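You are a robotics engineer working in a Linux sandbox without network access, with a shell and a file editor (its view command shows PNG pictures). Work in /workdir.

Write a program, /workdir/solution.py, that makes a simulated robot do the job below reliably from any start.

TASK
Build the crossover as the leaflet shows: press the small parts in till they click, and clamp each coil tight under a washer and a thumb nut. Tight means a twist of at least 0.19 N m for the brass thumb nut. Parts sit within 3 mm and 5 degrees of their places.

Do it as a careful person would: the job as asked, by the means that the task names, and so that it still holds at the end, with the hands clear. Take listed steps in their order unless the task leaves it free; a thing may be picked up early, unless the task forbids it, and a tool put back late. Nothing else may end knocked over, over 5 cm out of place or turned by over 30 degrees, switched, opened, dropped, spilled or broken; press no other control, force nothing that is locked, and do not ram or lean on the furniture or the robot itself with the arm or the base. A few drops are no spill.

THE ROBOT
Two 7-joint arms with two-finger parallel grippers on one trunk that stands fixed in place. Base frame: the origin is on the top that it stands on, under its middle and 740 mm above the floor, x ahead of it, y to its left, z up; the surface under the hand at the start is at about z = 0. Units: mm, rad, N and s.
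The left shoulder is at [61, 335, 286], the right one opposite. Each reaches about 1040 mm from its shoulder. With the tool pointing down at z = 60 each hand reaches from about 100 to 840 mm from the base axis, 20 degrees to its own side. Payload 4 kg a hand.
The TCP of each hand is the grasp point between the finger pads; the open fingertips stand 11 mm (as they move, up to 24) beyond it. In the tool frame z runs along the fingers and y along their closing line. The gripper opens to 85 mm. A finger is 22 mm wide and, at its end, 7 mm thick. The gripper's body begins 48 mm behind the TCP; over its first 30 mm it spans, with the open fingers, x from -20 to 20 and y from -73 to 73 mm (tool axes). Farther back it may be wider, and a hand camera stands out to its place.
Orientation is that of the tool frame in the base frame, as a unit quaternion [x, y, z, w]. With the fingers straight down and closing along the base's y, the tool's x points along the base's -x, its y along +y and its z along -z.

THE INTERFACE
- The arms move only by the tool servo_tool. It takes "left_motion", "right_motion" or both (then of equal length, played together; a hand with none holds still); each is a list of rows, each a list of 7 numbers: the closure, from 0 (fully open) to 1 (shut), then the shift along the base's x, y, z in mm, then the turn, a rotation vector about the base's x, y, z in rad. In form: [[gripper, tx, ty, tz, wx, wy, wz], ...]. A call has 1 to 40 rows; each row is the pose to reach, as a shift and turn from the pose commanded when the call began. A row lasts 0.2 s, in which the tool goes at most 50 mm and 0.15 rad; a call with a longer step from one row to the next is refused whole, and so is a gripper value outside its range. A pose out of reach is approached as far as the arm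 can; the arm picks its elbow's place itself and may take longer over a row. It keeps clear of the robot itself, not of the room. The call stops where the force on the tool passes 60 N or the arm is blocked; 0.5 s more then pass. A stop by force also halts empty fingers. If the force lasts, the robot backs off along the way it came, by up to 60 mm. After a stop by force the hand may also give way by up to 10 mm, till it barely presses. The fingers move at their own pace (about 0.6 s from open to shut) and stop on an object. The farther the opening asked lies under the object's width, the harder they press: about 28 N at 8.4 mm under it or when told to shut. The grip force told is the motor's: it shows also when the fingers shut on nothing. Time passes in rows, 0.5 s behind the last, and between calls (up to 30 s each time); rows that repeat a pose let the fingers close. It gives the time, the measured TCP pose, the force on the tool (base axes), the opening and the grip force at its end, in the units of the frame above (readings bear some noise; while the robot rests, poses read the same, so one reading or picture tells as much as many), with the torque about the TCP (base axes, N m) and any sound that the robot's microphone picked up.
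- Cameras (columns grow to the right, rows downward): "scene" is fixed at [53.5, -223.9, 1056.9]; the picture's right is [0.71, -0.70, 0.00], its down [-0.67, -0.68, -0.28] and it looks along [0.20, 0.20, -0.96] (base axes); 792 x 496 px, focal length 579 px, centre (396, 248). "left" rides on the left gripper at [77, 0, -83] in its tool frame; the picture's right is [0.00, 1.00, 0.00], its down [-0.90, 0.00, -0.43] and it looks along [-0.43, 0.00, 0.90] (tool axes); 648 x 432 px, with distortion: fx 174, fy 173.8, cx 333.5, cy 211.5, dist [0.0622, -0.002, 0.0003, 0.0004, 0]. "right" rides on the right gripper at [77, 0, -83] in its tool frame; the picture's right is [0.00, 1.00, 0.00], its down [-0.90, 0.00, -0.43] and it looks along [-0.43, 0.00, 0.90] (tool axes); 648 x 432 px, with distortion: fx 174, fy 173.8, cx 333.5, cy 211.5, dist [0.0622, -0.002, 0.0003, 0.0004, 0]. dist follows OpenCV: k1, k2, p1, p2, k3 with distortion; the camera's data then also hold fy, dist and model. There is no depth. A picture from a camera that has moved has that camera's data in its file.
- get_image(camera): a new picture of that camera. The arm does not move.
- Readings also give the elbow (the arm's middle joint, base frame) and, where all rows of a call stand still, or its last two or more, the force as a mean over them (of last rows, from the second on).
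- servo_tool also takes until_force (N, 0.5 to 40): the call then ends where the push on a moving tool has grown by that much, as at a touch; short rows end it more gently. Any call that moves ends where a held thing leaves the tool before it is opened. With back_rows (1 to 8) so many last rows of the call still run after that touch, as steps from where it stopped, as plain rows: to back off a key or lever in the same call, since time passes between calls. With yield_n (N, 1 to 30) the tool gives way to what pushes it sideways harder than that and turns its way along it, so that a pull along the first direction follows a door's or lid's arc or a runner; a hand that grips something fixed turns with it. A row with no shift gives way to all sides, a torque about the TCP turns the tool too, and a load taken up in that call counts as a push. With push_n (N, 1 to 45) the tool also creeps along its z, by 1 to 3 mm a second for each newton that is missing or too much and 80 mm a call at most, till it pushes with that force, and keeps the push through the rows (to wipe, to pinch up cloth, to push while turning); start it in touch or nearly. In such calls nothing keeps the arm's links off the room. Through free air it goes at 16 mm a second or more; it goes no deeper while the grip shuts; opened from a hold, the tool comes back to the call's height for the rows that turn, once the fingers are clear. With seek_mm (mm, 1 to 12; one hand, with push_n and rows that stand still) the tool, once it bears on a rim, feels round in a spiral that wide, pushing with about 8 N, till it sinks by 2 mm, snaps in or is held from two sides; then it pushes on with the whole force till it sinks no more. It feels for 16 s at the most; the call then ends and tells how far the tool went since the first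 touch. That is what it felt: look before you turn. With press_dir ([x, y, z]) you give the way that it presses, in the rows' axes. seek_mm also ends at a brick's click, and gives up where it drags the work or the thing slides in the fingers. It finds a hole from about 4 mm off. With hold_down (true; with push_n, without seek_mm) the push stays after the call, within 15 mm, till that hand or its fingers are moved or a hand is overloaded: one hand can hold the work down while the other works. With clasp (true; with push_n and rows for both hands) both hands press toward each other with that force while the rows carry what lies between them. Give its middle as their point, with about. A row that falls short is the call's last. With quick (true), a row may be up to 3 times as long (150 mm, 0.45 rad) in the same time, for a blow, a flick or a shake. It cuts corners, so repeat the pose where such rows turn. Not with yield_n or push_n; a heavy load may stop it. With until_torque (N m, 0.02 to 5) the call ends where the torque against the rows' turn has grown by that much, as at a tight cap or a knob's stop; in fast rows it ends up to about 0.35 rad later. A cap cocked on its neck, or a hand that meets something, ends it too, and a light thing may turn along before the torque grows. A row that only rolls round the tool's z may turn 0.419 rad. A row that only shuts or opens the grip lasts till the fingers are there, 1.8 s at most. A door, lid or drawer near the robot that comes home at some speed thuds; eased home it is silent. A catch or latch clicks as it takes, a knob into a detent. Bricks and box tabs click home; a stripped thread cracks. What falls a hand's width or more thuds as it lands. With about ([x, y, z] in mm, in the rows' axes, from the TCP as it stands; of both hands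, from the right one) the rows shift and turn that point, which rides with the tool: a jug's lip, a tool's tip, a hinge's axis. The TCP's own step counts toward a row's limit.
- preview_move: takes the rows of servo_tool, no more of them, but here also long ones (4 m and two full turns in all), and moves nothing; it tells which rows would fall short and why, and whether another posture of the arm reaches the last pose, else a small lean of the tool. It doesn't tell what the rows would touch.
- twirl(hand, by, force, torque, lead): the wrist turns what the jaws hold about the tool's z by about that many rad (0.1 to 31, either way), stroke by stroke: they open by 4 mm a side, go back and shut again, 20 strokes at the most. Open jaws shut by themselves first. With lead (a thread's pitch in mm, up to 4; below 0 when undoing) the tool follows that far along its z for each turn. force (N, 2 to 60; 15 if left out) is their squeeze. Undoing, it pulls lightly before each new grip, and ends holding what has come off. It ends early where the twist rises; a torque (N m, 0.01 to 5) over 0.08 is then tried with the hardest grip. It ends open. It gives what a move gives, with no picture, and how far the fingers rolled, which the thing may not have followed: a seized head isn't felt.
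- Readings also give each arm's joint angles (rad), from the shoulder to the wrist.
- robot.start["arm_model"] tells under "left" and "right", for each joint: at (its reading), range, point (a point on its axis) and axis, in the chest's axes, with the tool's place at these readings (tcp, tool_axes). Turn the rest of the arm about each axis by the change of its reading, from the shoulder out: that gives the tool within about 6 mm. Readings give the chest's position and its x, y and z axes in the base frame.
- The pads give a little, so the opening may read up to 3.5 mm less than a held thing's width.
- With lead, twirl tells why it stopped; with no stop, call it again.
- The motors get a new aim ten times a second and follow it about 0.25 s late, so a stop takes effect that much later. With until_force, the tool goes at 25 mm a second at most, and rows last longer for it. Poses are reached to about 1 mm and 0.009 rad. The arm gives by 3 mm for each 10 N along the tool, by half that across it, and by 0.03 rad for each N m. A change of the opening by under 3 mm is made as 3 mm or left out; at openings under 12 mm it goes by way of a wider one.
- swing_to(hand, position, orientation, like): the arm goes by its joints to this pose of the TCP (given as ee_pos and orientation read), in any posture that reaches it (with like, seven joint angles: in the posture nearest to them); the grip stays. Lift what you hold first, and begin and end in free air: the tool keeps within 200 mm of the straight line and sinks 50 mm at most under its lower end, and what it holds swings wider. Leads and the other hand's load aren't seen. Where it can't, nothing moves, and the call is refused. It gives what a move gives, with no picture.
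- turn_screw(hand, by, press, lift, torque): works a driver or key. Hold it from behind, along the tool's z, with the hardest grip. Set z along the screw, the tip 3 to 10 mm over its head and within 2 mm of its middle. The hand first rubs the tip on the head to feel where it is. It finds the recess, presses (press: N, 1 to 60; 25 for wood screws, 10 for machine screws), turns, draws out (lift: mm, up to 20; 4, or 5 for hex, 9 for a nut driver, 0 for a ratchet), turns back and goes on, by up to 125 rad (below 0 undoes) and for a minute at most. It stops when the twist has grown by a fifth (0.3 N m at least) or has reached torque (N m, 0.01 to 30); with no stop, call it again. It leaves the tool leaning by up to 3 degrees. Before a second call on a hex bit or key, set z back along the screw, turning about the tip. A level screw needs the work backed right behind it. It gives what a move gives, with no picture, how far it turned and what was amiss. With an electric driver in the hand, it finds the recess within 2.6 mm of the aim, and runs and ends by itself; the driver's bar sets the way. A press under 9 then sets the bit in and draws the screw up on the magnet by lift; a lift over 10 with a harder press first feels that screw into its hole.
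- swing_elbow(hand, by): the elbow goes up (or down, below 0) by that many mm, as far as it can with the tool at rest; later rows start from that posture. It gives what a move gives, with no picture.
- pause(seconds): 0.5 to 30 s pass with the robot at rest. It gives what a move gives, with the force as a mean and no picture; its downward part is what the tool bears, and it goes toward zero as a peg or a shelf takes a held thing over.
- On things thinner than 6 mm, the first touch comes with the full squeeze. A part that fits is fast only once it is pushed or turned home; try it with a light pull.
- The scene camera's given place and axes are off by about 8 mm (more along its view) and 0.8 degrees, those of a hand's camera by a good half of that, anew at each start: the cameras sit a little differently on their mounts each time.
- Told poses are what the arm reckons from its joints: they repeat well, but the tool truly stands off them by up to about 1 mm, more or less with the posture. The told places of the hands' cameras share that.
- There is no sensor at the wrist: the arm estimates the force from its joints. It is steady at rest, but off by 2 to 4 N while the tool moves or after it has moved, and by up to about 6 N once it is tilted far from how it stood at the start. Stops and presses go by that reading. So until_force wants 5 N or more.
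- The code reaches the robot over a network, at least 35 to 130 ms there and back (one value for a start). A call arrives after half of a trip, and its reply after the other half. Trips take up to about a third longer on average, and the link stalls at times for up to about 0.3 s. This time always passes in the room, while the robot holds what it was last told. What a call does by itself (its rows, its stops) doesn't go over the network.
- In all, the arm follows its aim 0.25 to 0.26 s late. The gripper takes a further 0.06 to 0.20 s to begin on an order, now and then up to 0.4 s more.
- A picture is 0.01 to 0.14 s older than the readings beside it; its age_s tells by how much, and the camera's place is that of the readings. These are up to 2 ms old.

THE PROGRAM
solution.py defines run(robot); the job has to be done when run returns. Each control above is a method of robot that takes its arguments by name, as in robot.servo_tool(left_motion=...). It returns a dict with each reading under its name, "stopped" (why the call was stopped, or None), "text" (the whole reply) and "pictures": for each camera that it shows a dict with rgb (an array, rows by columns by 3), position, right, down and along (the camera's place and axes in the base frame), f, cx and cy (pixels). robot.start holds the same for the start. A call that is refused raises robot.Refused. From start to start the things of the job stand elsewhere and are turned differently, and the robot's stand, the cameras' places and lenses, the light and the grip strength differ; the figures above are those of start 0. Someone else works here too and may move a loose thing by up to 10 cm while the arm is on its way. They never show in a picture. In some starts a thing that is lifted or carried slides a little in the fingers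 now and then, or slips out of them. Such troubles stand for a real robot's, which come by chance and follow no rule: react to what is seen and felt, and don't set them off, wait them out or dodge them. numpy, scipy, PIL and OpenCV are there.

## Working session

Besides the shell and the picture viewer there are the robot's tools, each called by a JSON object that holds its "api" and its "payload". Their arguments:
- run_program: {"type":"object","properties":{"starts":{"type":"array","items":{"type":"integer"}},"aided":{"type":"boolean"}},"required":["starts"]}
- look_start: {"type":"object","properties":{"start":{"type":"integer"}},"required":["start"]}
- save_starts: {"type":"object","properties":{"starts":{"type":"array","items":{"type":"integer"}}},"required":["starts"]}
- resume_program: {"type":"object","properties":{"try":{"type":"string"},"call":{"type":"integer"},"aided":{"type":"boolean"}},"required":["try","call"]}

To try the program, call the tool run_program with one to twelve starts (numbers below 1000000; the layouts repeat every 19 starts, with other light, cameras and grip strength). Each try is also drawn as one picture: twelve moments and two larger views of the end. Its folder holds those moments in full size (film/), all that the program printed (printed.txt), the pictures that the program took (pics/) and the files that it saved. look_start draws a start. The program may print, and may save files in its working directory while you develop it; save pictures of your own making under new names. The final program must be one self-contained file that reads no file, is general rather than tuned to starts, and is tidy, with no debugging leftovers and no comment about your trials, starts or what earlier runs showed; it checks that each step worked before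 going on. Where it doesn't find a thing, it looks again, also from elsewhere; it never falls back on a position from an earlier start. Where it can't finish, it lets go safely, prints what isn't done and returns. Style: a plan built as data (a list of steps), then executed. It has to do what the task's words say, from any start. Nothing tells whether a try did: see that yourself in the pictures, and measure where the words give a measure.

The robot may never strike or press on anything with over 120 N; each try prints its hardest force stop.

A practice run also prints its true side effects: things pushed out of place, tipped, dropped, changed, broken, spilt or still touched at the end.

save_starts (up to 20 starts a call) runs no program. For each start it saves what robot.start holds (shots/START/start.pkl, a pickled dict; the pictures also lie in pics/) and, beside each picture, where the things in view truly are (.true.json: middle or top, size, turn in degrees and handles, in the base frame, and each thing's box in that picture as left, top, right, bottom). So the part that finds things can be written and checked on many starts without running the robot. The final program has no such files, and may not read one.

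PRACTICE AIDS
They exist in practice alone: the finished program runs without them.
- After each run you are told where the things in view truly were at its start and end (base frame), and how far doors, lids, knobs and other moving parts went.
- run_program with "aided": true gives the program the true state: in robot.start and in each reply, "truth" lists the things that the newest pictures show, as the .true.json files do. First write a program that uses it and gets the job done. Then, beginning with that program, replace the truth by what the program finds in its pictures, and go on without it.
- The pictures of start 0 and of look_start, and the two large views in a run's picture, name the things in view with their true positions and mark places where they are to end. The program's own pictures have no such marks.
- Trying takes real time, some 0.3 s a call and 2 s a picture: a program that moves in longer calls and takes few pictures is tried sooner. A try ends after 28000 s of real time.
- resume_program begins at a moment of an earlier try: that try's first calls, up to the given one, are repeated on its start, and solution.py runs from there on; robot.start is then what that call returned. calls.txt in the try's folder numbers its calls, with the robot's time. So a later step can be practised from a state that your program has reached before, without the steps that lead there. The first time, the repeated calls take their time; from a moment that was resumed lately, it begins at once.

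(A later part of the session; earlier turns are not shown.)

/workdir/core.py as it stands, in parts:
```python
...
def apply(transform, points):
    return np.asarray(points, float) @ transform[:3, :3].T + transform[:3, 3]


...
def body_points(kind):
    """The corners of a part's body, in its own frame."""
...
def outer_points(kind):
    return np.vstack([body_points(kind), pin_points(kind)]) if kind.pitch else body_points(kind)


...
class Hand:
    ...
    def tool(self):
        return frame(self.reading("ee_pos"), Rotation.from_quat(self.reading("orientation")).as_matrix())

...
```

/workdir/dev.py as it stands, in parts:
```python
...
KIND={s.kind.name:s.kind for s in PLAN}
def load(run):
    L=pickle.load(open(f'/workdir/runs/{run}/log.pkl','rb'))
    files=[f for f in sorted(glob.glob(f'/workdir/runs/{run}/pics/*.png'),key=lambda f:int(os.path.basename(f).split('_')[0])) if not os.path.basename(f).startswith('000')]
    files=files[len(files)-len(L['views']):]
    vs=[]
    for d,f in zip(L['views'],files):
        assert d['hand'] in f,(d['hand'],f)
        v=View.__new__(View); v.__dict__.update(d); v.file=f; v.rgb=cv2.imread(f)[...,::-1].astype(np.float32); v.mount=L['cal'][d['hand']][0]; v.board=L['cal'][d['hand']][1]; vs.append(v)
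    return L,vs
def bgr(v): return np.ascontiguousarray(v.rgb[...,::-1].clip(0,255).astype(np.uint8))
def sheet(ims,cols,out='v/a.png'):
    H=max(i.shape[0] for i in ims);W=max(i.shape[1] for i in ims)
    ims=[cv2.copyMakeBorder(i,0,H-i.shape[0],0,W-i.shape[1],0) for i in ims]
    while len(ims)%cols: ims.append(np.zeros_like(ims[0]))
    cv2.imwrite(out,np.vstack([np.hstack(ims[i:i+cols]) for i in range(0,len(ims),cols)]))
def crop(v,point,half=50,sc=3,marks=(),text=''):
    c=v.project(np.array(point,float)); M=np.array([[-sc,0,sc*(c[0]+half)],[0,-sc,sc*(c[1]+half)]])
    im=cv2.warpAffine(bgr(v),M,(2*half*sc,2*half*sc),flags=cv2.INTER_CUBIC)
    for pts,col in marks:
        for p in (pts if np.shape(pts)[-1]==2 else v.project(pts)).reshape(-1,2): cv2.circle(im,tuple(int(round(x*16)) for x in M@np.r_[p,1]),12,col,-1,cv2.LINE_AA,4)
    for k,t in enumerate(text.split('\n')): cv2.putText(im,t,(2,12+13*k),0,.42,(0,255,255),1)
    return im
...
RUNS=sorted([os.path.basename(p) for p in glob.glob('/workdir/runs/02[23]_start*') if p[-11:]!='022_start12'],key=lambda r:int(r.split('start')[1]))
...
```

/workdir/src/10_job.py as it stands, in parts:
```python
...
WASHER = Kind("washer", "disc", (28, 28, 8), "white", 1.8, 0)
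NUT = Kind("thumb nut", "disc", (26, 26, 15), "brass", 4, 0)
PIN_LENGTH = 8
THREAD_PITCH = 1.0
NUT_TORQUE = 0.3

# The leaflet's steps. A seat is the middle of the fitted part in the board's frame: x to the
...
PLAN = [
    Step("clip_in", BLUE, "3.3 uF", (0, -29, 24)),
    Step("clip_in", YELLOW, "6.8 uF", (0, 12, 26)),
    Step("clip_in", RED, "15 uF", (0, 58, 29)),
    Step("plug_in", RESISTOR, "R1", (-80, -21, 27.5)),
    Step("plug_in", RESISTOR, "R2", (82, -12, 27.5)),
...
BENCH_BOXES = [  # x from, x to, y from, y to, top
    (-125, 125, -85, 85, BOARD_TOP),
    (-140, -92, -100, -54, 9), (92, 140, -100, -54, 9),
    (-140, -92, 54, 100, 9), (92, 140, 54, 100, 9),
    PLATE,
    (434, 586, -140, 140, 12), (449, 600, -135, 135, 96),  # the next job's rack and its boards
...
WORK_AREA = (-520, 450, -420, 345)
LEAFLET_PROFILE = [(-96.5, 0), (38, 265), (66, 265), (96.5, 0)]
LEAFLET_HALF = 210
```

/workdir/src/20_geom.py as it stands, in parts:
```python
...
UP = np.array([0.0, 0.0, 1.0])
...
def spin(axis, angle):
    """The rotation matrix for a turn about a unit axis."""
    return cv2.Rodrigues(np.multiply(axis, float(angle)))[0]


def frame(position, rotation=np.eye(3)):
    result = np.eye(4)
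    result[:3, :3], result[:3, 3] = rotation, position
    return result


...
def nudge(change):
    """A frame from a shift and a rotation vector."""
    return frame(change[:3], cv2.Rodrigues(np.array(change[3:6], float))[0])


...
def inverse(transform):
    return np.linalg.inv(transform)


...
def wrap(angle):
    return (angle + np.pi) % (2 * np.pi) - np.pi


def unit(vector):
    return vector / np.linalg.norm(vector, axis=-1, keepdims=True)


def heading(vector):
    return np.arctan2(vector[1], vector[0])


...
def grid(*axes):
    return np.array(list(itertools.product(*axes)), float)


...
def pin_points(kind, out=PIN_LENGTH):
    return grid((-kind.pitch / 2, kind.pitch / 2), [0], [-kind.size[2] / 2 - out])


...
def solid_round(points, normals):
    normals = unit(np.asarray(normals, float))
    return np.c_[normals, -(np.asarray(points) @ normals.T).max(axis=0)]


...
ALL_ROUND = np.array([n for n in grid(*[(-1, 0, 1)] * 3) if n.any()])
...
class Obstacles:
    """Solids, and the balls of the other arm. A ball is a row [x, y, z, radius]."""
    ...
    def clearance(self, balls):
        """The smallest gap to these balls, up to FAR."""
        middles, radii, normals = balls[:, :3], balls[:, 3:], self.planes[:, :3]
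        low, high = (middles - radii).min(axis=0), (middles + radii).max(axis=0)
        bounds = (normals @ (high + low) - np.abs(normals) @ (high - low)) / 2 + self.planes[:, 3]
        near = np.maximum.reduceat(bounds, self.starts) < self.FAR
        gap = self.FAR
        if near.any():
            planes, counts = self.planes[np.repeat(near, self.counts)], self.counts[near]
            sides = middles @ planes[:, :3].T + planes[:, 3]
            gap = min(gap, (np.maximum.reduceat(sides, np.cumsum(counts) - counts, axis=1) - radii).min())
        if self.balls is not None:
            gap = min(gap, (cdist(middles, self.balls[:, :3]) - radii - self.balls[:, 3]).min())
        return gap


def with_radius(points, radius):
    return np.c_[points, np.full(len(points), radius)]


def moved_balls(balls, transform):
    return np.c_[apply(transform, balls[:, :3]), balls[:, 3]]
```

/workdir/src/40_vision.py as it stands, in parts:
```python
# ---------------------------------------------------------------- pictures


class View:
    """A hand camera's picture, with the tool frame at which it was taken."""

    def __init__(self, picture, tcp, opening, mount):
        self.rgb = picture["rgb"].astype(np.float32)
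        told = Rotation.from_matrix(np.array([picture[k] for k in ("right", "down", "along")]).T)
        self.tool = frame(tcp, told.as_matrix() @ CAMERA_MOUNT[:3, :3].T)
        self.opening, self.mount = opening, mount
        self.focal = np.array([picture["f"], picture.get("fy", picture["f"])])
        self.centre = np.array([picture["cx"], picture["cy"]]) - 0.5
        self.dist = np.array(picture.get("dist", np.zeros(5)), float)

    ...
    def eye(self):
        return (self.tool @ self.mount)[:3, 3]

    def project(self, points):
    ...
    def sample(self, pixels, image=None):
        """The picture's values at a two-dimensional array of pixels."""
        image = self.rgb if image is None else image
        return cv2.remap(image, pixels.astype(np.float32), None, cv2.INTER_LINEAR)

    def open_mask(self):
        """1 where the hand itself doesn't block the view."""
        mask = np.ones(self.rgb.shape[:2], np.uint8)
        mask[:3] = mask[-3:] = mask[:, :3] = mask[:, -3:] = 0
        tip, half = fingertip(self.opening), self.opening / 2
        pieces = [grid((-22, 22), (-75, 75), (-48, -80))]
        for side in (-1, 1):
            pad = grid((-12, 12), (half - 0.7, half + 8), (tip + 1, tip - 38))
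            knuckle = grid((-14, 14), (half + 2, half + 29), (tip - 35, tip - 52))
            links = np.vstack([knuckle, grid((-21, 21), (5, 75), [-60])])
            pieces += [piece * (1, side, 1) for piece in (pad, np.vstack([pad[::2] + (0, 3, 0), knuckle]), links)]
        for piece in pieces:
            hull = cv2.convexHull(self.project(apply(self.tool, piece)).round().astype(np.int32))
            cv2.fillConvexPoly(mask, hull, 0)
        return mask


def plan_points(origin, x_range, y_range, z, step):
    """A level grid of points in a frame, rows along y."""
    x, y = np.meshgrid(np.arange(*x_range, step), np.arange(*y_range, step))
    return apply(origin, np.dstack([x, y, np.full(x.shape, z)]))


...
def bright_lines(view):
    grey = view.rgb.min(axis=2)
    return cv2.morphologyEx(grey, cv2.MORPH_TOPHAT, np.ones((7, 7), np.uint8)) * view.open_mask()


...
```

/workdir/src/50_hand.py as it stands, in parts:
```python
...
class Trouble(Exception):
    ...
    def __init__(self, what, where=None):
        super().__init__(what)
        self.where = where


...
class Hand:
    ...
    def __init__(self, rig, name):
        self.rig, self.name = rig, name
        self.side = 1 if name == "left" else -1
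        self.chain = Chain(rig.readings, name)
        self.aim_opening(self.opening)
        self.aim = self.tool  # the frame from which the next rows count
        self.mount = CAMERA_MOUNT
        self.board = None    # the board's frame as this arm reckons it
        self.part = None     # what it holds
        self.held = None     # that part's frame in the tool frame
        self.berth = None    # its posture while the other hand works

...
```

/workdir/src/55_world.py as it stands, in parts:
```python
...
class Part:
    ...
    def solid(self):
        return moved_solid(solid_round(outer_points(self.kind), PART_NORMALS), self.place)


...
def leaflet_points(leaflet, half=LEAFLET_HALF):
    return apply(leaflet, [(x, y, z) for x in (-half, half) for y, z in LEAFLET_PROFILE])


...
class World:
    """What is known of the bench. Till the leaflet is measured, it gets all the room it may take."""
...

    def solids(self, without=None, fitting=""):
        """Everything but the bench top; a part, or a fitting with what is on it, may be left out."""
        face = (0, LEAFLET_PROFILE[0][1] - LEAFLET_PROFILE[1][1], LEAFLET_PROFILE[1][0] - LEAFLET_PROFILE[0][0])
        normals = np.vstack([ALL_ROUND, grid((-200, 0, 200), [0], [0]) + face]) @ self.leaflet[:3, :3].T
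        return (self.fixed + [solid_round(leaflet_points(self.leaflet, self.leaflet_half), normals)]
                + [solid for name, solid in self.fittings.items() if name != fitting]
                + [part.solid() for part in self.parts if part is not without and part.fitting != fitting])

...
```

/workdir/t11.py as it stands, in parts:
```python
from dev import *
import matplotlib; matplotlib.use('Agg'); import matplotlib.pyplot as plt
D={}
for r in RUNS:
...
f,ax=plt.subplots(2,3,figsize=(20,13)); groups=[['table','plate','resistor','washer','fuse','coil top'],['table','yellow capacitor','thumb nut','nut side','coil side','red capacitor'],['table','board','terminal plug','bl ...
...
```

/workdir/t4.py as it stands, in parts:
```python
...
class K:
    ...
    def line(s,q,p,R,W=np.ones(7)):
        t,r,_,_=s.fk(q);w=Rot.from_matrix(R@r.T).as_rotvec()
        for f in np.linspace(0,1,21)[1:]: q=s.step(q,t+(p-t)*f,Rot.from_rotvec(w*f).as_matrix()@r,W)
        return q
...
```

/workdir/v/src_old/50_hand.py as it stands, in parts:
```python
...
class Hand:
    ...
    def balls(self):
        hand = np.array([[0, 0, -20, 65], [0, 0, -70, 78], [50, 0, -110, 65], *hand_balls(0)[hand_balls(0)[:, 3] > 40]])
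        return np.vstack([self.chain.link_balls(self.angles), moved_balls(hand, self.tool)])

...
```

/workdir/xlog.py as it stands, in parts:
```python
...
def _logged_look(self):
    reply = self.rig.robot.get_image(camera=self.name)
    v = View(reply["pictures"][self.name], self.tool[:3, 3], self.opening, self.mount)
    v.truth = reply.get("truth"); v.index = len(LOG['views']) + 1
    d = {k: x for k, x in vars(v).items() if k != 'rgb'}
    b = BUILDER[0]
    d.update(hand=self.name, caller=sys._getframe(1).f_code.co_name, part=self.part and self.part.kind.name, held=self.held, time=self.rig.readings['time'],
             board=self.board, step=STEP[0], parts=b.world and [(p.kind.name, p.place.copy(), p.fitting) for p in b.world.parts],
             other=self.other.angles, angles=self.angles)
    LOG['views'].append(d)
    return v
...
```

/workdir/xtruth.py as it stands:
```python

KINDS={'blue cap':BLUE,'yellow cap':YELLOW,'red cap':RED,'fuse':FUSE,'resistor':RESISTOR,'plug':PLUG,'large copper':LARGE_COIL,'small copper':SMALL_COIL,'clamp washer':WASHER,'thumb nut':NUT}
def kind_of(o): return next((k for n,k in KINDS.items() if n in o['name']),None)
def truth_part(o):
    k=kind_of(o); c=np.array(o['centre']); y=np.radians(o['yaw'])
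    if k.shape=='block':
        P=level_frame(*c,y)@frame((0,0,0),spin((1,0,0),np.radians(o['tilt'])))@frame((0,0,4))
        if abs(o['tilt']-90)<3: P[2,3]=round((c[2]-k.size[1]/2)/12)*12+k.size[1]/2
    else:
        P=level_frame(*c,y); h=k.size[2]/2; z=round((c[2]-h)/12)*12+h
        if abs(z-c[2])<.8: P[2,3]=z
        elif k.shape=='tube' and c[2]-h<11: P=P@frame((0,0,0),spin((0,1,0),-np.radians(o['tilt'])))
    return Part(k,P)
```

```bash
cd /workdir && cat >> dev.py <<'E'
COLS=[(120,120,120),(0,0,255),(0,170,0),(255,0,0),(0,160,255),(200,0,200),(160,160,0),(0,0,0)]
def scatter(sets,xr,yr,label='',size=600):
    im=np.full((size,size,3),255,np.uint8); f=lambda x,y:(int((x-xr[0])/(xr[1]-xr[0])*size),int((yr[1]-y)/(yr[1]-yr[0])*size))
    st=lambda r:0.1 if r[1]-r[0]<1.6 else 0.5
    for x in np.arange(np.ceil(xr[0]/st(xr))*st(xr),xr[1],st(xr)): cv2.line(im,f(x,yr[0]),f(x,yr[1]),(225,)*3); cv2.putText(im,f'{x:.1f}',(f(x,0)[0]-10,size-4),0,.4,0)
    for y in np.arange(np.ceil(yr[0]/st(yr))*st(yr),yr[1],st(yr)): cv2.line(im,f(xr[0],y),f(xr[1],y),(225,)*3); cv2.putText(im,f'{y:.1f}',(2,f(0,y)[1]+4),0,.4,0)
    for i,(k,x,y) in enumerate(sets):
        for a,b in zip(x,y): cv2.circle(im,f(a,b),1,COLS[i],-1)
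    for i,(k,x,y) in enumerate(sets): cv2.putText(im,k,(size-130,16+14*i),0,.45,COLS[i])
    cv2.putText(im,label,(40,14),0,.5,0); return im
E
python3 - <<'E'
s=open('/workdir/t11.py').read()
s=s.replace("import matplotlib; matplotlib.use('Agg'); import matplotlib.pyplot as plt\n","")
s=s[:s.index('f,ax=')]
open('/workdir/t11.py','w').write(s)
E
cat > t12.py <<'E'
from dev import *
D=pickle.load(open('v/col.pkl','rb')); D={k:x[np.random.permutation(len(x))[:900]] for k,x in D.items()}
G=[['table','plate','resistor','washer','fuse','coil top'],['table','yellow capacitor','thumb nut','nut side','coil side','red capacitor'],['table','board','terminal plug','blue capacitor']]
R=[((-.3,.8),(-.5,.3)),((-2,.8),(-.6,2.2)),((-1,1.7),(-2.2,.5))]
ims=[scatter([(k,D[k][:,2]-D[k][:,1],D[k][:,0]-D[k][:,1]) for k in g],*r,'x b-g, y r-g') for g,r in zip(G,R)]
ims+=[scatter([(k,D[k][:,2]-D[k][:,0],D[k][:,1]) for k in G[0]],(-.3,1),(-2,1),'x b-r, y g'),scatter([(k,D[k][:,2]-D[k][:,1],D[k][:,0]) for k in G[1]],(-2,.8),(-2,1),'x b-g, y r'),scatter([(k,D[k][:,0]-D[k][:,1],D[k][:,1]) for k in G[2]],(-2.2,.5),(-2,1),'x r-g, y g')]
sheet(ims,3)
E
python3 t11.py && python3 t12.py
```

```text
022_start2 l [172. 143. 117.] ±0.009 ±0.06 r [148. 131. 108.] ±0.003 ±0.05
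022_start3 l [142. 125. 101.] ±0.005 ±0.08 r [192. 162. 126.] ±0.010 ±0.08
023_start4 l [156. 141. 123.] ±0.008 ±0.09 r [181. 165. 146.] ±0.005 ±0.05
022_start5 l [189. 180. 163.] ±0.006 ±0.07 r [185. 175. 159.] ±0.004 ±0.07
023_start6 l [164. 150. 127.] ±0.007 ±0.09 r [162. 145. 118.] ±0.011 ±0.03
023_start7 l [169. 148. 119.] ±0.008 ±0.06 r [164. 136. 106.] ±0.007 ±0.08
022_start8 l [160. 141. 120.] ±0.007 ±0.11 r [147. 136. 115.] ±0.027 ±0.15
023_start9 l [179. 166. 146.] ±0.006 ±0.15 r [191. 173. 149.] ±0.006 ±0.10
023_start10 l [169. 149. 129.] ±0.003 ±0.03 r [156. 134. 116.] ±0.034 ±0.07
023_start11 l [157. 137. 117.] ±0.039 ±0.15 r [167. 157. 137.] ±0.004 ±0.06
023_start12 l [174. 149. 123.] ±0.002 ±0.05 r [138. 121. 104.] ±0.031 ±0.17
023_start13 l [170. 143. 117.] ±0.006 ±0.11 r [140. 120. 100.] ±0.025 ±0.09
023_start14 l [194. 173. 155.] ±0.006 ±0.05 r [160. 150. 132.] ±0.012 ±0.06
022_start15 l [180. 159. 134.] ±0.008 ±0.09 r [155. 146. 126.] ±0.008 ±0.11
023_start16 l [180. 151. 124.] ±0.005 ±0.03 r [184. 161. 141.] ±0.003 ±0.06
023_start17 l [125. 109.  89.] ±0.005 ±0.07 r [155. 131. 107.] ±0.004 ±0.03
023_start18 l [186. 167. 139.] ±0.008 ±0.09 r [133. 122. 102.] ±0.005 ±0.03
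```

View /workdir/v/a.png

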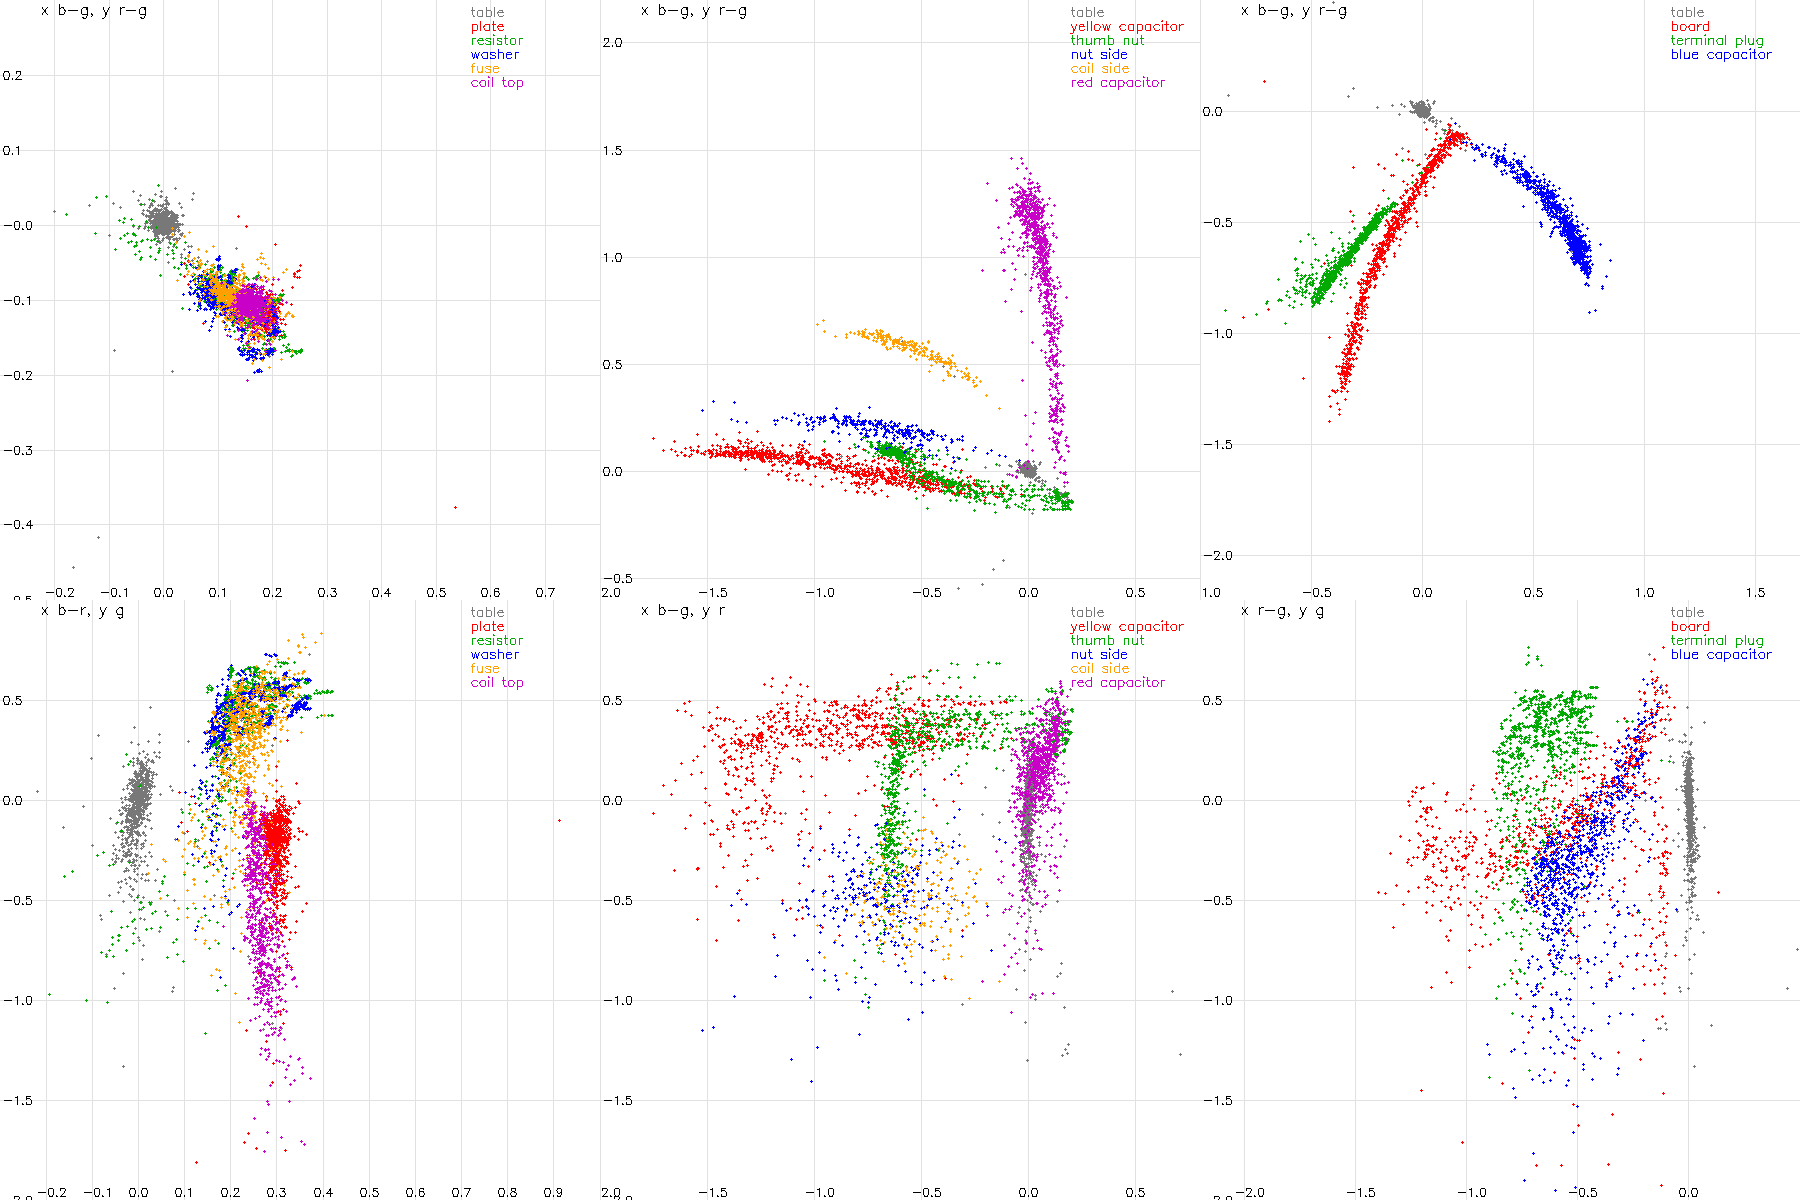

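```bash
cd /workdir && cat > t13.py <<'E'
from dev import *
seen={}
for r in RUNS:
    L,vs=load(r)
    for a,v in zip(vs,vs[1:]):
        if v.caller=='pick' and v.part:
            k=KIND[v.part]; P=v.tool@v.held
            seen.setdefault(k.name,[]).append(crop(a,P[:3,3],28 if k.size[0]<40 else 42,6 if k.size[0]<40 else 4,[(apply(P,body_points(k)[::3] if k.shape!='block' else outer_points(k)),(0,0,255))],r))
sheet(seen['fuse'][:5]+seen['thumb nut'][:5]+seen['blue capacitor'][:2]+seen['yellow capacitor'][:2]+seen['red capacitor'][:1]+seen['washer'][:2]+seen['terminal plug'][:2]+seen['large coil'][:1],5)
E
python3 t13.py
```

```text
(no output)
```

View /workdir/v/a.png

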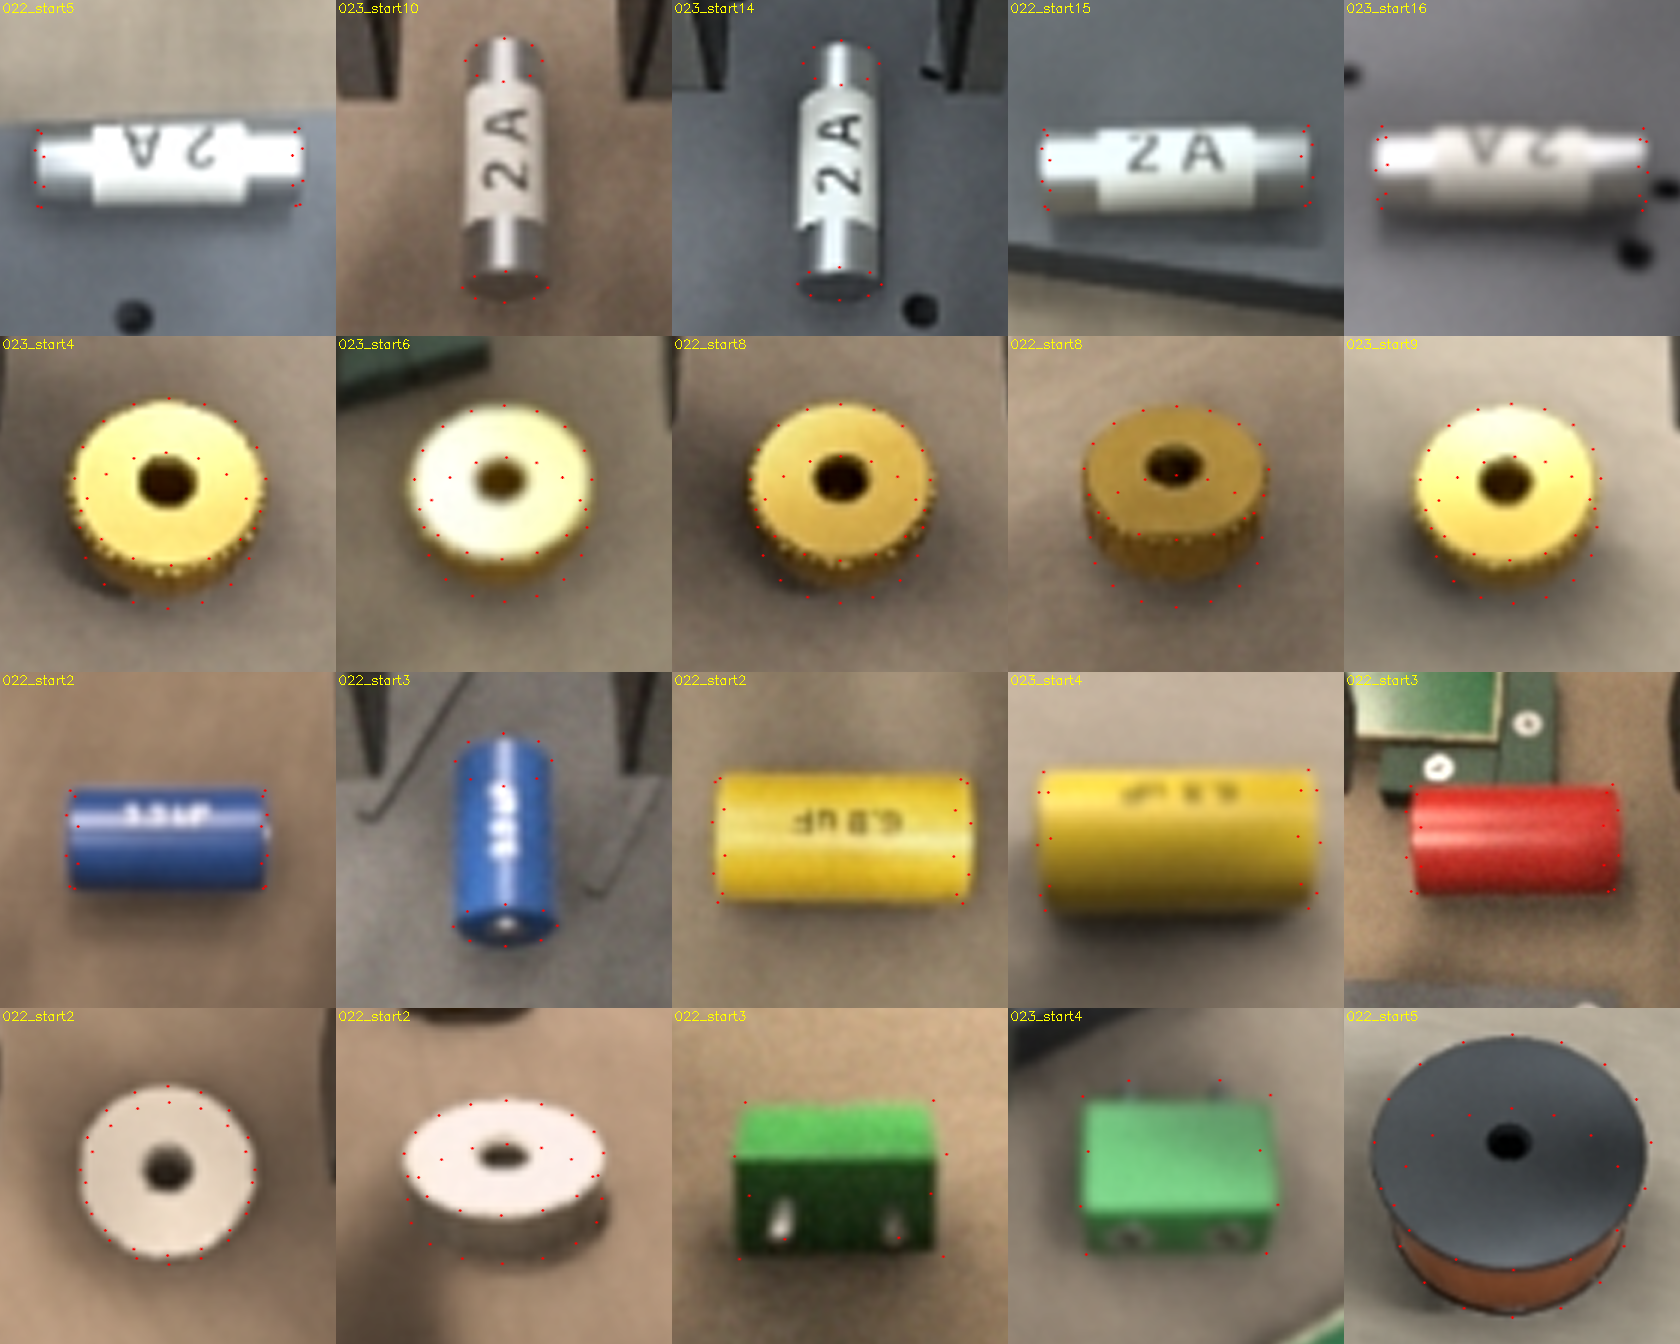

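```bash
cd /workdir && python3 - <<'E'
s=open('src/20_geom.py').read()
s=s.replace('''            gap = min(gap, (cdist(middles, self.balls[:, :3]) - radii - self.balls[:, 3]).min())
        return gap
''','''            gap = min(gap, (cdist(middles, self.balls[:, :3]) - radii - self.balls[:, 3]).min())
        return gap

    def in_sight(self, eye, points):
        """For each point, whether no solid stands between it and the eye."""
        start, end = self.planes @ np.r_[eye, 1], points @ self.planes[:, :3].T + self.planes[:, 3]
        share = start / (start - end + 1e-9)
        enters = np.maximum.reduceat(np.where(start > 0, np.where(end < 0, share, 2), 0), self.starts, axis=1)
        leaves = np.minimum.reduceat(np.where((start <= 0) & (end > 0), share, 1), self.starts, axis=1)
        return (enters >= leaves).all(axis=1)
''')
s=s.replace('''def heading(vector):''','''def ramp(values, zero, one):
    return np.clip((values - zero) / (one - zero), 0, 1)


def heading(vector):''')
open('src/20_geom.py','w').write(s)

s=open('src/55_world.py').read()
old=s[s.index('    def solids(self'):]
new='''    def furniture(self):
        face = (0, LEAFLET_PROFILE[0][1] - LEAFLET_PROFILE[1][1], LEAFLET_PROFILE[1][0] - LEAFLET_PROFILE[0][0])
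        normals = np.vstack([ALL_ROUND, grid((-200, 0, 200), [0], [0]) + face]) @ self.leaflet[:3, :3].T
        return self.fixed + [solid_round(leaflet_points(self.leaflet, self.leaflet_half), normals)]

    def solids(self, without=None, fitting=""):
        """Everything but the bench top; a part, or a fitting with what is on it, may be left out."""
        return (self.furniture() + [solid for name, solid in self.fittings.items() if name != fitting]
                + [part.solid() for part in self.parts if part is not without and part.fitting != fitting])

    def support(self, points):
        """The height of the bench, or of the board or plate on it, under each point."""
        x, y, _ = np.moveaxis(apply(inverse(self.board), points), -1, 0)
        return np.max([top * ((x0 < x) & (x < x1) & (y0 < y) & (y < y1)) for x0, x1, y0, y1, top in BENCH_BOXES[:7]],
                      axis=0)
'''
s=s.replace(old,new)
open('src/55_world.py','w').write(s)

s=open('src/40_vision.py').read()
s=s.replace('''    def __init__(self, picture, tcp, opening, mount):
''','''    def __init__(self, picture, tcp, opening, mount, bench):
''').replace("self.opening, self.mount = opening, mount","self.opening, self.mount, self.bench = opening, mount, bench")
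s=s.replace('''    def open_mask(self):''','''    @functools.cached_property
    def colours(self):
        """How much each pixel has of each colour, from 0 to 1; the bench's tan serves as the white balance."""
        logs = np.log(self.rgb + 3)
        light = logs.mean(axis=2)
        logs = cv2.GaussianBlur(logs, (0, 0), 0.6) - np.log(self.bench + 3, dtype=np.float32)
        chroma = logs[..., 2] - logs[..., 1] + 1j * (logs[..., 0] - logs[..., 1])
        strength, hue = np.abs(chroma - GREY), np.angle(chroma - GREY)
        maps = {name: ramp(strength, least, least + 0.15) * ramp(np.abs(wrap(hue - middle)), reach + 0.12, reach)
                for name, (middle, reach, least) in HUES.items()}
        lighter = light - cv2.medianBlur((light * 40).astype(np.uint8), 61) / np.float32(40)
        maps["plain"] = ramp(np.abs(chroma), 0.06, 0.12) * ramp(strength, 0.25, 0.16)
        maps["white"] = maps["plain"] * ramp(lighter, 0.05, 0.25)
        maps["coil"] = np.maximum(maps["orange"], maps["plain"] - maps["white"])
        for name in ("blue", "yellow", "red"):
            near = ramp(cv2.GaussianBlur(maps[name], (0, 0), 4), 0.1, 0.25)
            maps[name] = np.maximum(maps[name], maps["white"] * near)  # glare and lettering
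        return maps

    @functools.cached_property
    def open_mask(self):''')
s=s.replace("open_mask()","open_mask")
s=s.replace('''# ---------------------------------------------------------------- pictures

''','''# ---------------------------------------------------------------- pictures

# Chroma is log(blue / green) + i log(red / green), less the bench's. Hues: direction from grey, reach, least strength.
GREY = 0.15 - 0.11j
HUES = {"blue": (-0.75, 0.4, 0.15), "green": (-2.3, 0.14, 0.25), "yellow": (2.97, 0.22, 0.27),
        "orange": (2.38, 0.17, 0.35), "red": (1.66, 0.25, 0.2)}

''')
open('src/40_vision.py','w').write(s)
s=open('src/10_job.py').read()
s=s.replace('"brass", 4, 0)','"yellow", 4, 0)').replace("PIN_LENGTH = 8\n","PIN_LENGTH = 8\nHOLE_RADIUS = 3.8\nNUT_HUB = 6\n")
open('src/10_job.py','w').write(s)
s=open('src/50_hand.py').read()
s=s.replace("self.opening, self.mount)","self.opening, self.mount, self.bench)").replace('''        self.board = None    # the''','''        self.bench = None    # the bench's colour as its camera sees it
        self.board = None    # the''')
open('src/50_hand.py','w').write(s)
s=open('xlog.py').read()
s=s.replace("self.opening, self.mount)","self.opening, self.mount, self.bench)")
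open('xlog.py','w').write(s)
s=open('dev.py').read()
s=s.replace("    return L,vs\n","""    for h in ('left','right'):
        b=bench_colour([v for v in vs if v.hand==h and v.caller=='calibrate_hand'] or [v for v in vs if v.hand==h],L['cal'][h][1])
        for v in vs:
            if v.hand==h: v.bench=b
    return L,vs
""")
open('dev.py','w').write(s)
E
cat > src/57_parts.py <<'E'

# ---------------------------------------------------------------- finding the parts

Sighting = namedtuple("Sighting", "score kind place")
PLAN_STEP = 2.5
SEEN = 0.5


def bench_colour(views, board):
    points = apply(board, np.vstack([grid(range(-260, -150, 6), range(-150, 60, 6), [0]),
                                     grid(range(-150, 260, 6), range(-200, -125, 6), [0])]))
    samples = []
    for view in views:
        pixels = view.project(points)[None]
        samples.append(view.sample(pixels)[view.sample(pixels, view.open_mask) > 0])
    samples = np.vstack(samples) + 1
    return np.median(samples / samples[:, 1:2], axis=0) * np.median(samples[:, 1])


def plan_view(views, points, names, hidden=None, widest=1.05):
    """Some colour maps at a grid of points, blended from the views that see them most steeply."""
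    total, weights = np.zeros((*points.shape[:2], len(names)), np.float32), np.full(points.shape[:2], 1e-6)
    for view in views:
        steepness = unit(view.eye - points)[..., 2]
        inside = steepness > np.cos(widest)
        if not inside.any():
            continue
        window = np.ix_(inside.any(axis=1), inside.any(axis=0))
        pixels = view.project(points[window])
        weight = view.sample(pixels, view.open_mask) * (inside * steepness ** 6)[window]
        if hidden:
            some = points[window][::4, ::4]
            free = hidden.in_sight(view.eye, some.reshape(-1, 3) + 5 * UP).reshape(some.shape[:2])
            weight *= cv2.resize(free.astype(np.float32), weight.shape[::-1]) > 0.99
        total[window] += np.dstack([view.sample(pixels, view.colours[name]) * weight for name in names])
        weights[window] += weight
    return dict(zip(names, np.moveaxis(total / weights[..., None].astype(np.float32), 2, 0)))


def match_shape(plan, reach, outside, yaws):
    """For each point of a plan view, how well a shape stands out from its rim there, and at which yaw."""
    cells = np.ceil(reach / PLAN_STEP + 4) * PLAN_STEP
    patch = plan_points(np.eye(4), (-cells, cells + 1), (-cells, cells + 1), 0, PLAN_STEP)
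    scores = []
    for yaw in yaws:
        distance = outside(patch @ spin(UP, yaw))
        inner, rim = distance < 0, (distance > 2) & (distance < 9)
        scores.append(cv2.filter2D(plan, -1, (inner / inner.sum() - rim / rim.sum()).astype(np.float32)))
    return np.max(scores, axis=0), np.asarray(yaws)[np.argmax(scores, axis=0)]


def find_leaflet(world, views):
    """The frame of the standing leaflet, from the white margin along its foot; None if it isn't seen."""
    def outside(points):
        return np.where(points[..., 1] > 10, 99, np.maximum(np.abs(points[..., 0]) - LEAFLET_HALF, -points[..., 1]))

    points = plan_points(world.board, (-400, 400), (92, 270), 0, PLAN_STEP)
    plan = plan_view(views, points, ["plain"], widest=1.25)["plain"]
    scores, yaws = match_shape(plan, LEAFLET_HALF, outside, np.arange(-0.3, 0.3, 0.01))
    best = np.unravel_index(scores.argmax(), scores.shape)
    foot = frame(points[best], world.board[:3, :3] @ spin(UP, yaws[best]))
    return foot @ frame((0, -LEAFLET_PROFILE[0][0], 0)) if scores[best] > 0.3 else None


def prism_edges(corners, low, high):
    """Rows for points on an upright prism's edges: place, stretch of edge, and the normals of the two faces."""
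    sides = np.roll(corners, -1, axis=0) - corners
    normals = unit(np.cross(sides, UP))
    lines = [(corner + z * UP, side, normal, up * UP)
             for corner, side, normal in zip(corners, sides, normals) for z, up in ((low, -1), (high, 1))]
    lines += [(corner + low * UP, (high - low) * UP, before, after)
              for corner, before, after in zip(corners, np.roll(normals, 1, axis=0), normals)]
    rows = []
    for start, stretch, *faces in lines:
        count = int(np.ceil(np.linalg.norm(stretch) / 3))
        rows += [(start + stretch * (k + 0.5) / count, stretch / count, *faces) for k in range(count)]
    return np.array(rows)


@functools.cache
def part_edges(kind):
    x, y, z = np.array(kind.size) / 2
    if kind.shape == "block":
        return prism_edges(np.array([(-x, -y, 0), (x, -y, 0), (x, y, 0), (-x, y, 0)]), -z, z)
    if kind.shape == "tube":
        return prism_edges(ring(y, 0, 24), -x, x)[..., ::-1]
    hole = [(point * HOLE_RADIUS + side * z * UP, np.cross(UP, point) * 4, side * UP, side * UP)
            for point in ring(1, 0, 16) for side in (-1, 1)]
    return np.vstack([prism_edges(ring(x, 0, 40), -z + NUT_HUB * (kind == NUT), z), hole])


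def visible_lines(kind, eye):
    """What an eye in a part's frame sees of it: points, their stretches, ways outward and kinds of line."""
    points, stretches, first, second = np.moveaxis(part_edges(kind), 1, 0)
    facing = [((eye - points) * face).sum(axis=1) > 0 for face in (first, second)]
    outline = facing[0] ^ facing[1]
    shown = outline | facing[0] & facing[1] & (np.abs((first * second).sum(axis=1) - 0.75) > 0.245)
    lines = [points[shown], stretches[shown], (first + second)[shown], np.where(outline, "outline", "crease")[shown]]
    if kind.pitch:
        pins = np.vstack([pin_points(kind, out) for out in (2.5, 4, 5.5, 7)])
        pins = pins[Obstacles([solid_round(body_points(kind) * 1.1, ALL_ROUND)]).in_sight(eye, pins)]
        more = [pins, np.tile(3 * UP, (len(pins), 1)), pins * (1, 0, 0), np.full(len(pins), "pin")]
        lines = [np.concatenate(pair) for pair in zip(lines, more)]
    return lines


def line_evidence(view, kind, place, moves, reach):
    """For each line of a part in a view: its weight, how it shifts with the moves, and the evidence across it."""
    points, stretches, outward, sorts = visible_lines(kind, apply(inverse(place), view.eye))
    pixels = view.project(apply(place, points))
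    along = 10 * (view.project(apply(place, points + stretches / 10)) - pixels)
    lengths = np.linalg.norm(along, axis=1) + 1e-6
    along /= lengths[:, None]
    across = along[:, ::-1] * (1, -1)
    across *= np.sign(((view.project(apply(place, points + outward / 10)) - pixels) * across).sum(axis=1))[:, None]
    shifts = np.array([10 * ((view.project(apply(place @ nudge(move / 10), points)) - pixels) * across).sum(axis=1)
                       for move in moves])
    span = int(4 * reach * np.abs(shifts).sum(axis=0).max().clip(0, 40)) + 16
    line = pixels[:, None] + across[:, None] * np.arange(-span, span + 1)[:, None] / 4
    shade = np.sqrt(sum(view.sample(line + k * along[:, None]) for k in (-0.8, 0, 0.8)) / 3)
    shade = cv2.GaussianBlur(shade, (9, 1), 1.5)
    colour = view.sample(line, view.colours[kind.colour])

    def beside(values, by):
        return np.roll(values, by, axis=1), np.roll(values, -by, axis=1)

    step = np.linalg.norm(np.subtract(*beside(shade, 2)), axis=2)
    step = step / (step + 1.0)
    evidence = 2 * (step - cv2.GaussianBlur(step, (33, 1), 8))
    inside, outside = beside(cv2.blur(colour, (9, 1)), 6)
    evidence += 0.7 * (inside - outside) * (sorts == "outline")[:, None]
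    ridge = np.linalg.norm(np.median([np.zeros_like(shade)] + [shade - side for side in beside(shade, 7)], axis=0), axis=2)
    evidence = np.where((sorts == "pin")[:, None], 3 * ridge / (ridge + 0.6) - 1, evidence)
    clear = cv2.erode(view.sample(line, view.open_mask), np.ones((1, 13), np.uint8))
    return lengths * clear[:, span], shifts, evidence * clear


def fit_part(views, kind, place, moves, stiffness=0.0):
    """Moves a part, by up to these moves in its own frame, till its lines match; gives the score and the place."""
    moves = np.array(moves, float)
    tries = grid(*[np.linspace(-1, 1, {1: 21, 2: 15, 3: 11, 4: 7}.get(len(moves), 5))] * len(moves))
    moved, score = np.zeros(len(moves)), 0.0
    for reach in (1, 0.3, 0.1):
        total, weight = np.zeros(len(tries)), 1e-6
        for view in views:
            weights, shifts, evidence = line_evidence(view, kind, place, moves, reach)
            index = np.clip(4 * reach * tries @ shifts + evidence.shape[1] / 2, 0, evidence.shape[1] - 1).astype(int)
            total += evidence[np.arange(len(weights)), index] @ weights
            weight += weights.sum()
        best = np.argmax(total / weight - stiffness * np.linalg.norm(moved + reach * tries, axis=1))
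        moved, score = moved + reach * tries[best], total[best] / weight
        place = place @ nudge(reach * tries[best] @ moves)
    return Sighting(score, kind, place)


def level_moves(kind, place, shift, turn):
    """The shifts and the turn by which a part can slide on the bench, in its own frame."""
    x, y, z = place[:3, :3]
    moves = [np.r_[shift * x, 0, 0, 0], np.r_[shift * y, 0, 0, 0], np.r_[0, 0, 0, turn * z]]
    return moves[:2] if abs(z[{"tube": 0, "disc": 2}.get(kind.shape, 0)]) > 0.9 and kind.shape != "block" else moves


def best_views(views, kind, place, hidden, count=4):
    """The views that show a part at this place best."""
    corners, ranked = apply(place, body_points(kind)), []
    for view in views:
        way = view.eye - place[:3, 3]
        share = view.sample(view.project(corners)[None], view.open_mask).mean()
        if share > 0.6 and unit(way)[2] > 0.25 and hidden.in_sight(view.eye, place[None, :3, 3] + 8 * UP)[0]:
            ranked.append((share ** 3 * unit(way)[2] / np.linalg.norm(way), view))
    ranked.sort(key=lambda pair: -pair[0])
    return [view for rank, view in ranked[:count] if rank > 0.3 * ranked[0][0]]


def lying_turns(kind):
    """The ways in which a part can lie, each with the turns that keep its outline, the usual way first."""
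    quarter, half = spin((1, 0, 0), np.pi / 2), spin(UP, np.pi)
    on_end = spin((0, 1, 0), np.pi / 2)
    return {"tube": [[np.eye(3)], [on_end]], "disc": [[np.eye(3)], [quarter]],
            "block": [[quarter, half @ quarter], [quarter @ quarter], [on_end, half @ on_end]]}[kind.shape]


def guesses(world, views, hidden):
    """Where the plan view shows something of a part's colour and outline: kinds with rough places."""
    ground = plan_points(world.board, WORK_AREA[:2], WORK_AREA[2:], 0, PLAN_STEP)
    ground[..., 2] = world.support(ground)
    names = sorted({step.kind.colour for step in PLAN})
    plans = {z: plan_view(views, ground + z * UP, names, hidden) for z in (10, 22)}
    for kind in dict.fromkeys(step.kind for step in PLAN):
        for turns in lying_turns(kind):
            half = np.abs(turns[0]) @ kind.size / 2
            circle = kind.shape != "block" and abs(turns[0][2, 0 if kind.shape == "tube" else 2]) > 0.9

            def outside(points):
                return np.linalg.norm(points, axis=2) - half[0] if circle else (np.abs(points) - half)[..., :2].max(axis=2)

            plan = plans[10 if half[2] < 10 else 22][kind.colour]
            scores, yaws = match_shape(plan, np.hypot(*half[:2]), outside, [0] if circle else np.arange(12) * np.pi / 12)
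            peaks = (scores > 0.3) & (scores == cv2.dilate(scores, np.ones((11, 11), np.uint8)))
            for point, yaw in zip(ground[peaks], yaws[peaks]):
                for turn in turns:
                    yield kind, frame(point + half[2] * UP, world.board[:3, :3] @ spin(UP, yaw) @ turn)
E
./build.sh && cat > t14.py <<'E'
from dev import *
import time
for r in [RUNS[int(a)] for a in sys.argv[1:]] or RUNS:
    L,vs=load(r); w=World(L['cal']['left'][1]); t=time.time()
    lf=find_leaflet(w,[v for v in vs if v.caller in('find_bench','calibrate_hand')])
    d=inverse(L['leaflet'])@lf; print(r,'leaflet',d[:2,3],round(np.degrees(heading(d[:3,0])),1),f'{time.time()-t:.1f}s')
E
python3 t14.py
```

```text
022_start2 leaflet [-2.07  4.07] -0.4 0.7s
022_start3 leaflet [-4.59  4.57] -0.4 0.6s
023_start4 leaflet [-2.56  4.41] 0.1 0.6s
022_start5 leaflet [-0.72  3.95] -0.4 0.6s
023_start6 leaflet [-0.65  4.2 ] 0.4 0.6s
023_start7 leaflet [-4.28  5.99] -0.3 0.6s
022_start8 leaflet [-6.66  3.14] 0.5 0.6s
023_start9 leaflet [-2.04  4.57] 0.6 0.6s
023_start10 leaflet [-2.76  3.9 ] -0.0 0.6s
023_start11 leaflet [-3.43  5.4 ] 0.2 0.6s
023_start12 leaflet [-2.13  0.88] -0.3 0.6s
023_start13 leaflet [-1.5   2.81] -0.2 0.6s
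023_start14 leaflet [-5.8   3.97] -0.3 0.6s
022_start15 leaflet [-5.28  4.33] -0.3 0.6s
023_start16 leaflet [1.64 5.06] -0.6 0.6s
023_start17 leaflet [-3.53  4.23] 0.5 0.6s
023_start18 leaflet [-3.12  3.87] -0.4 0.6s
```

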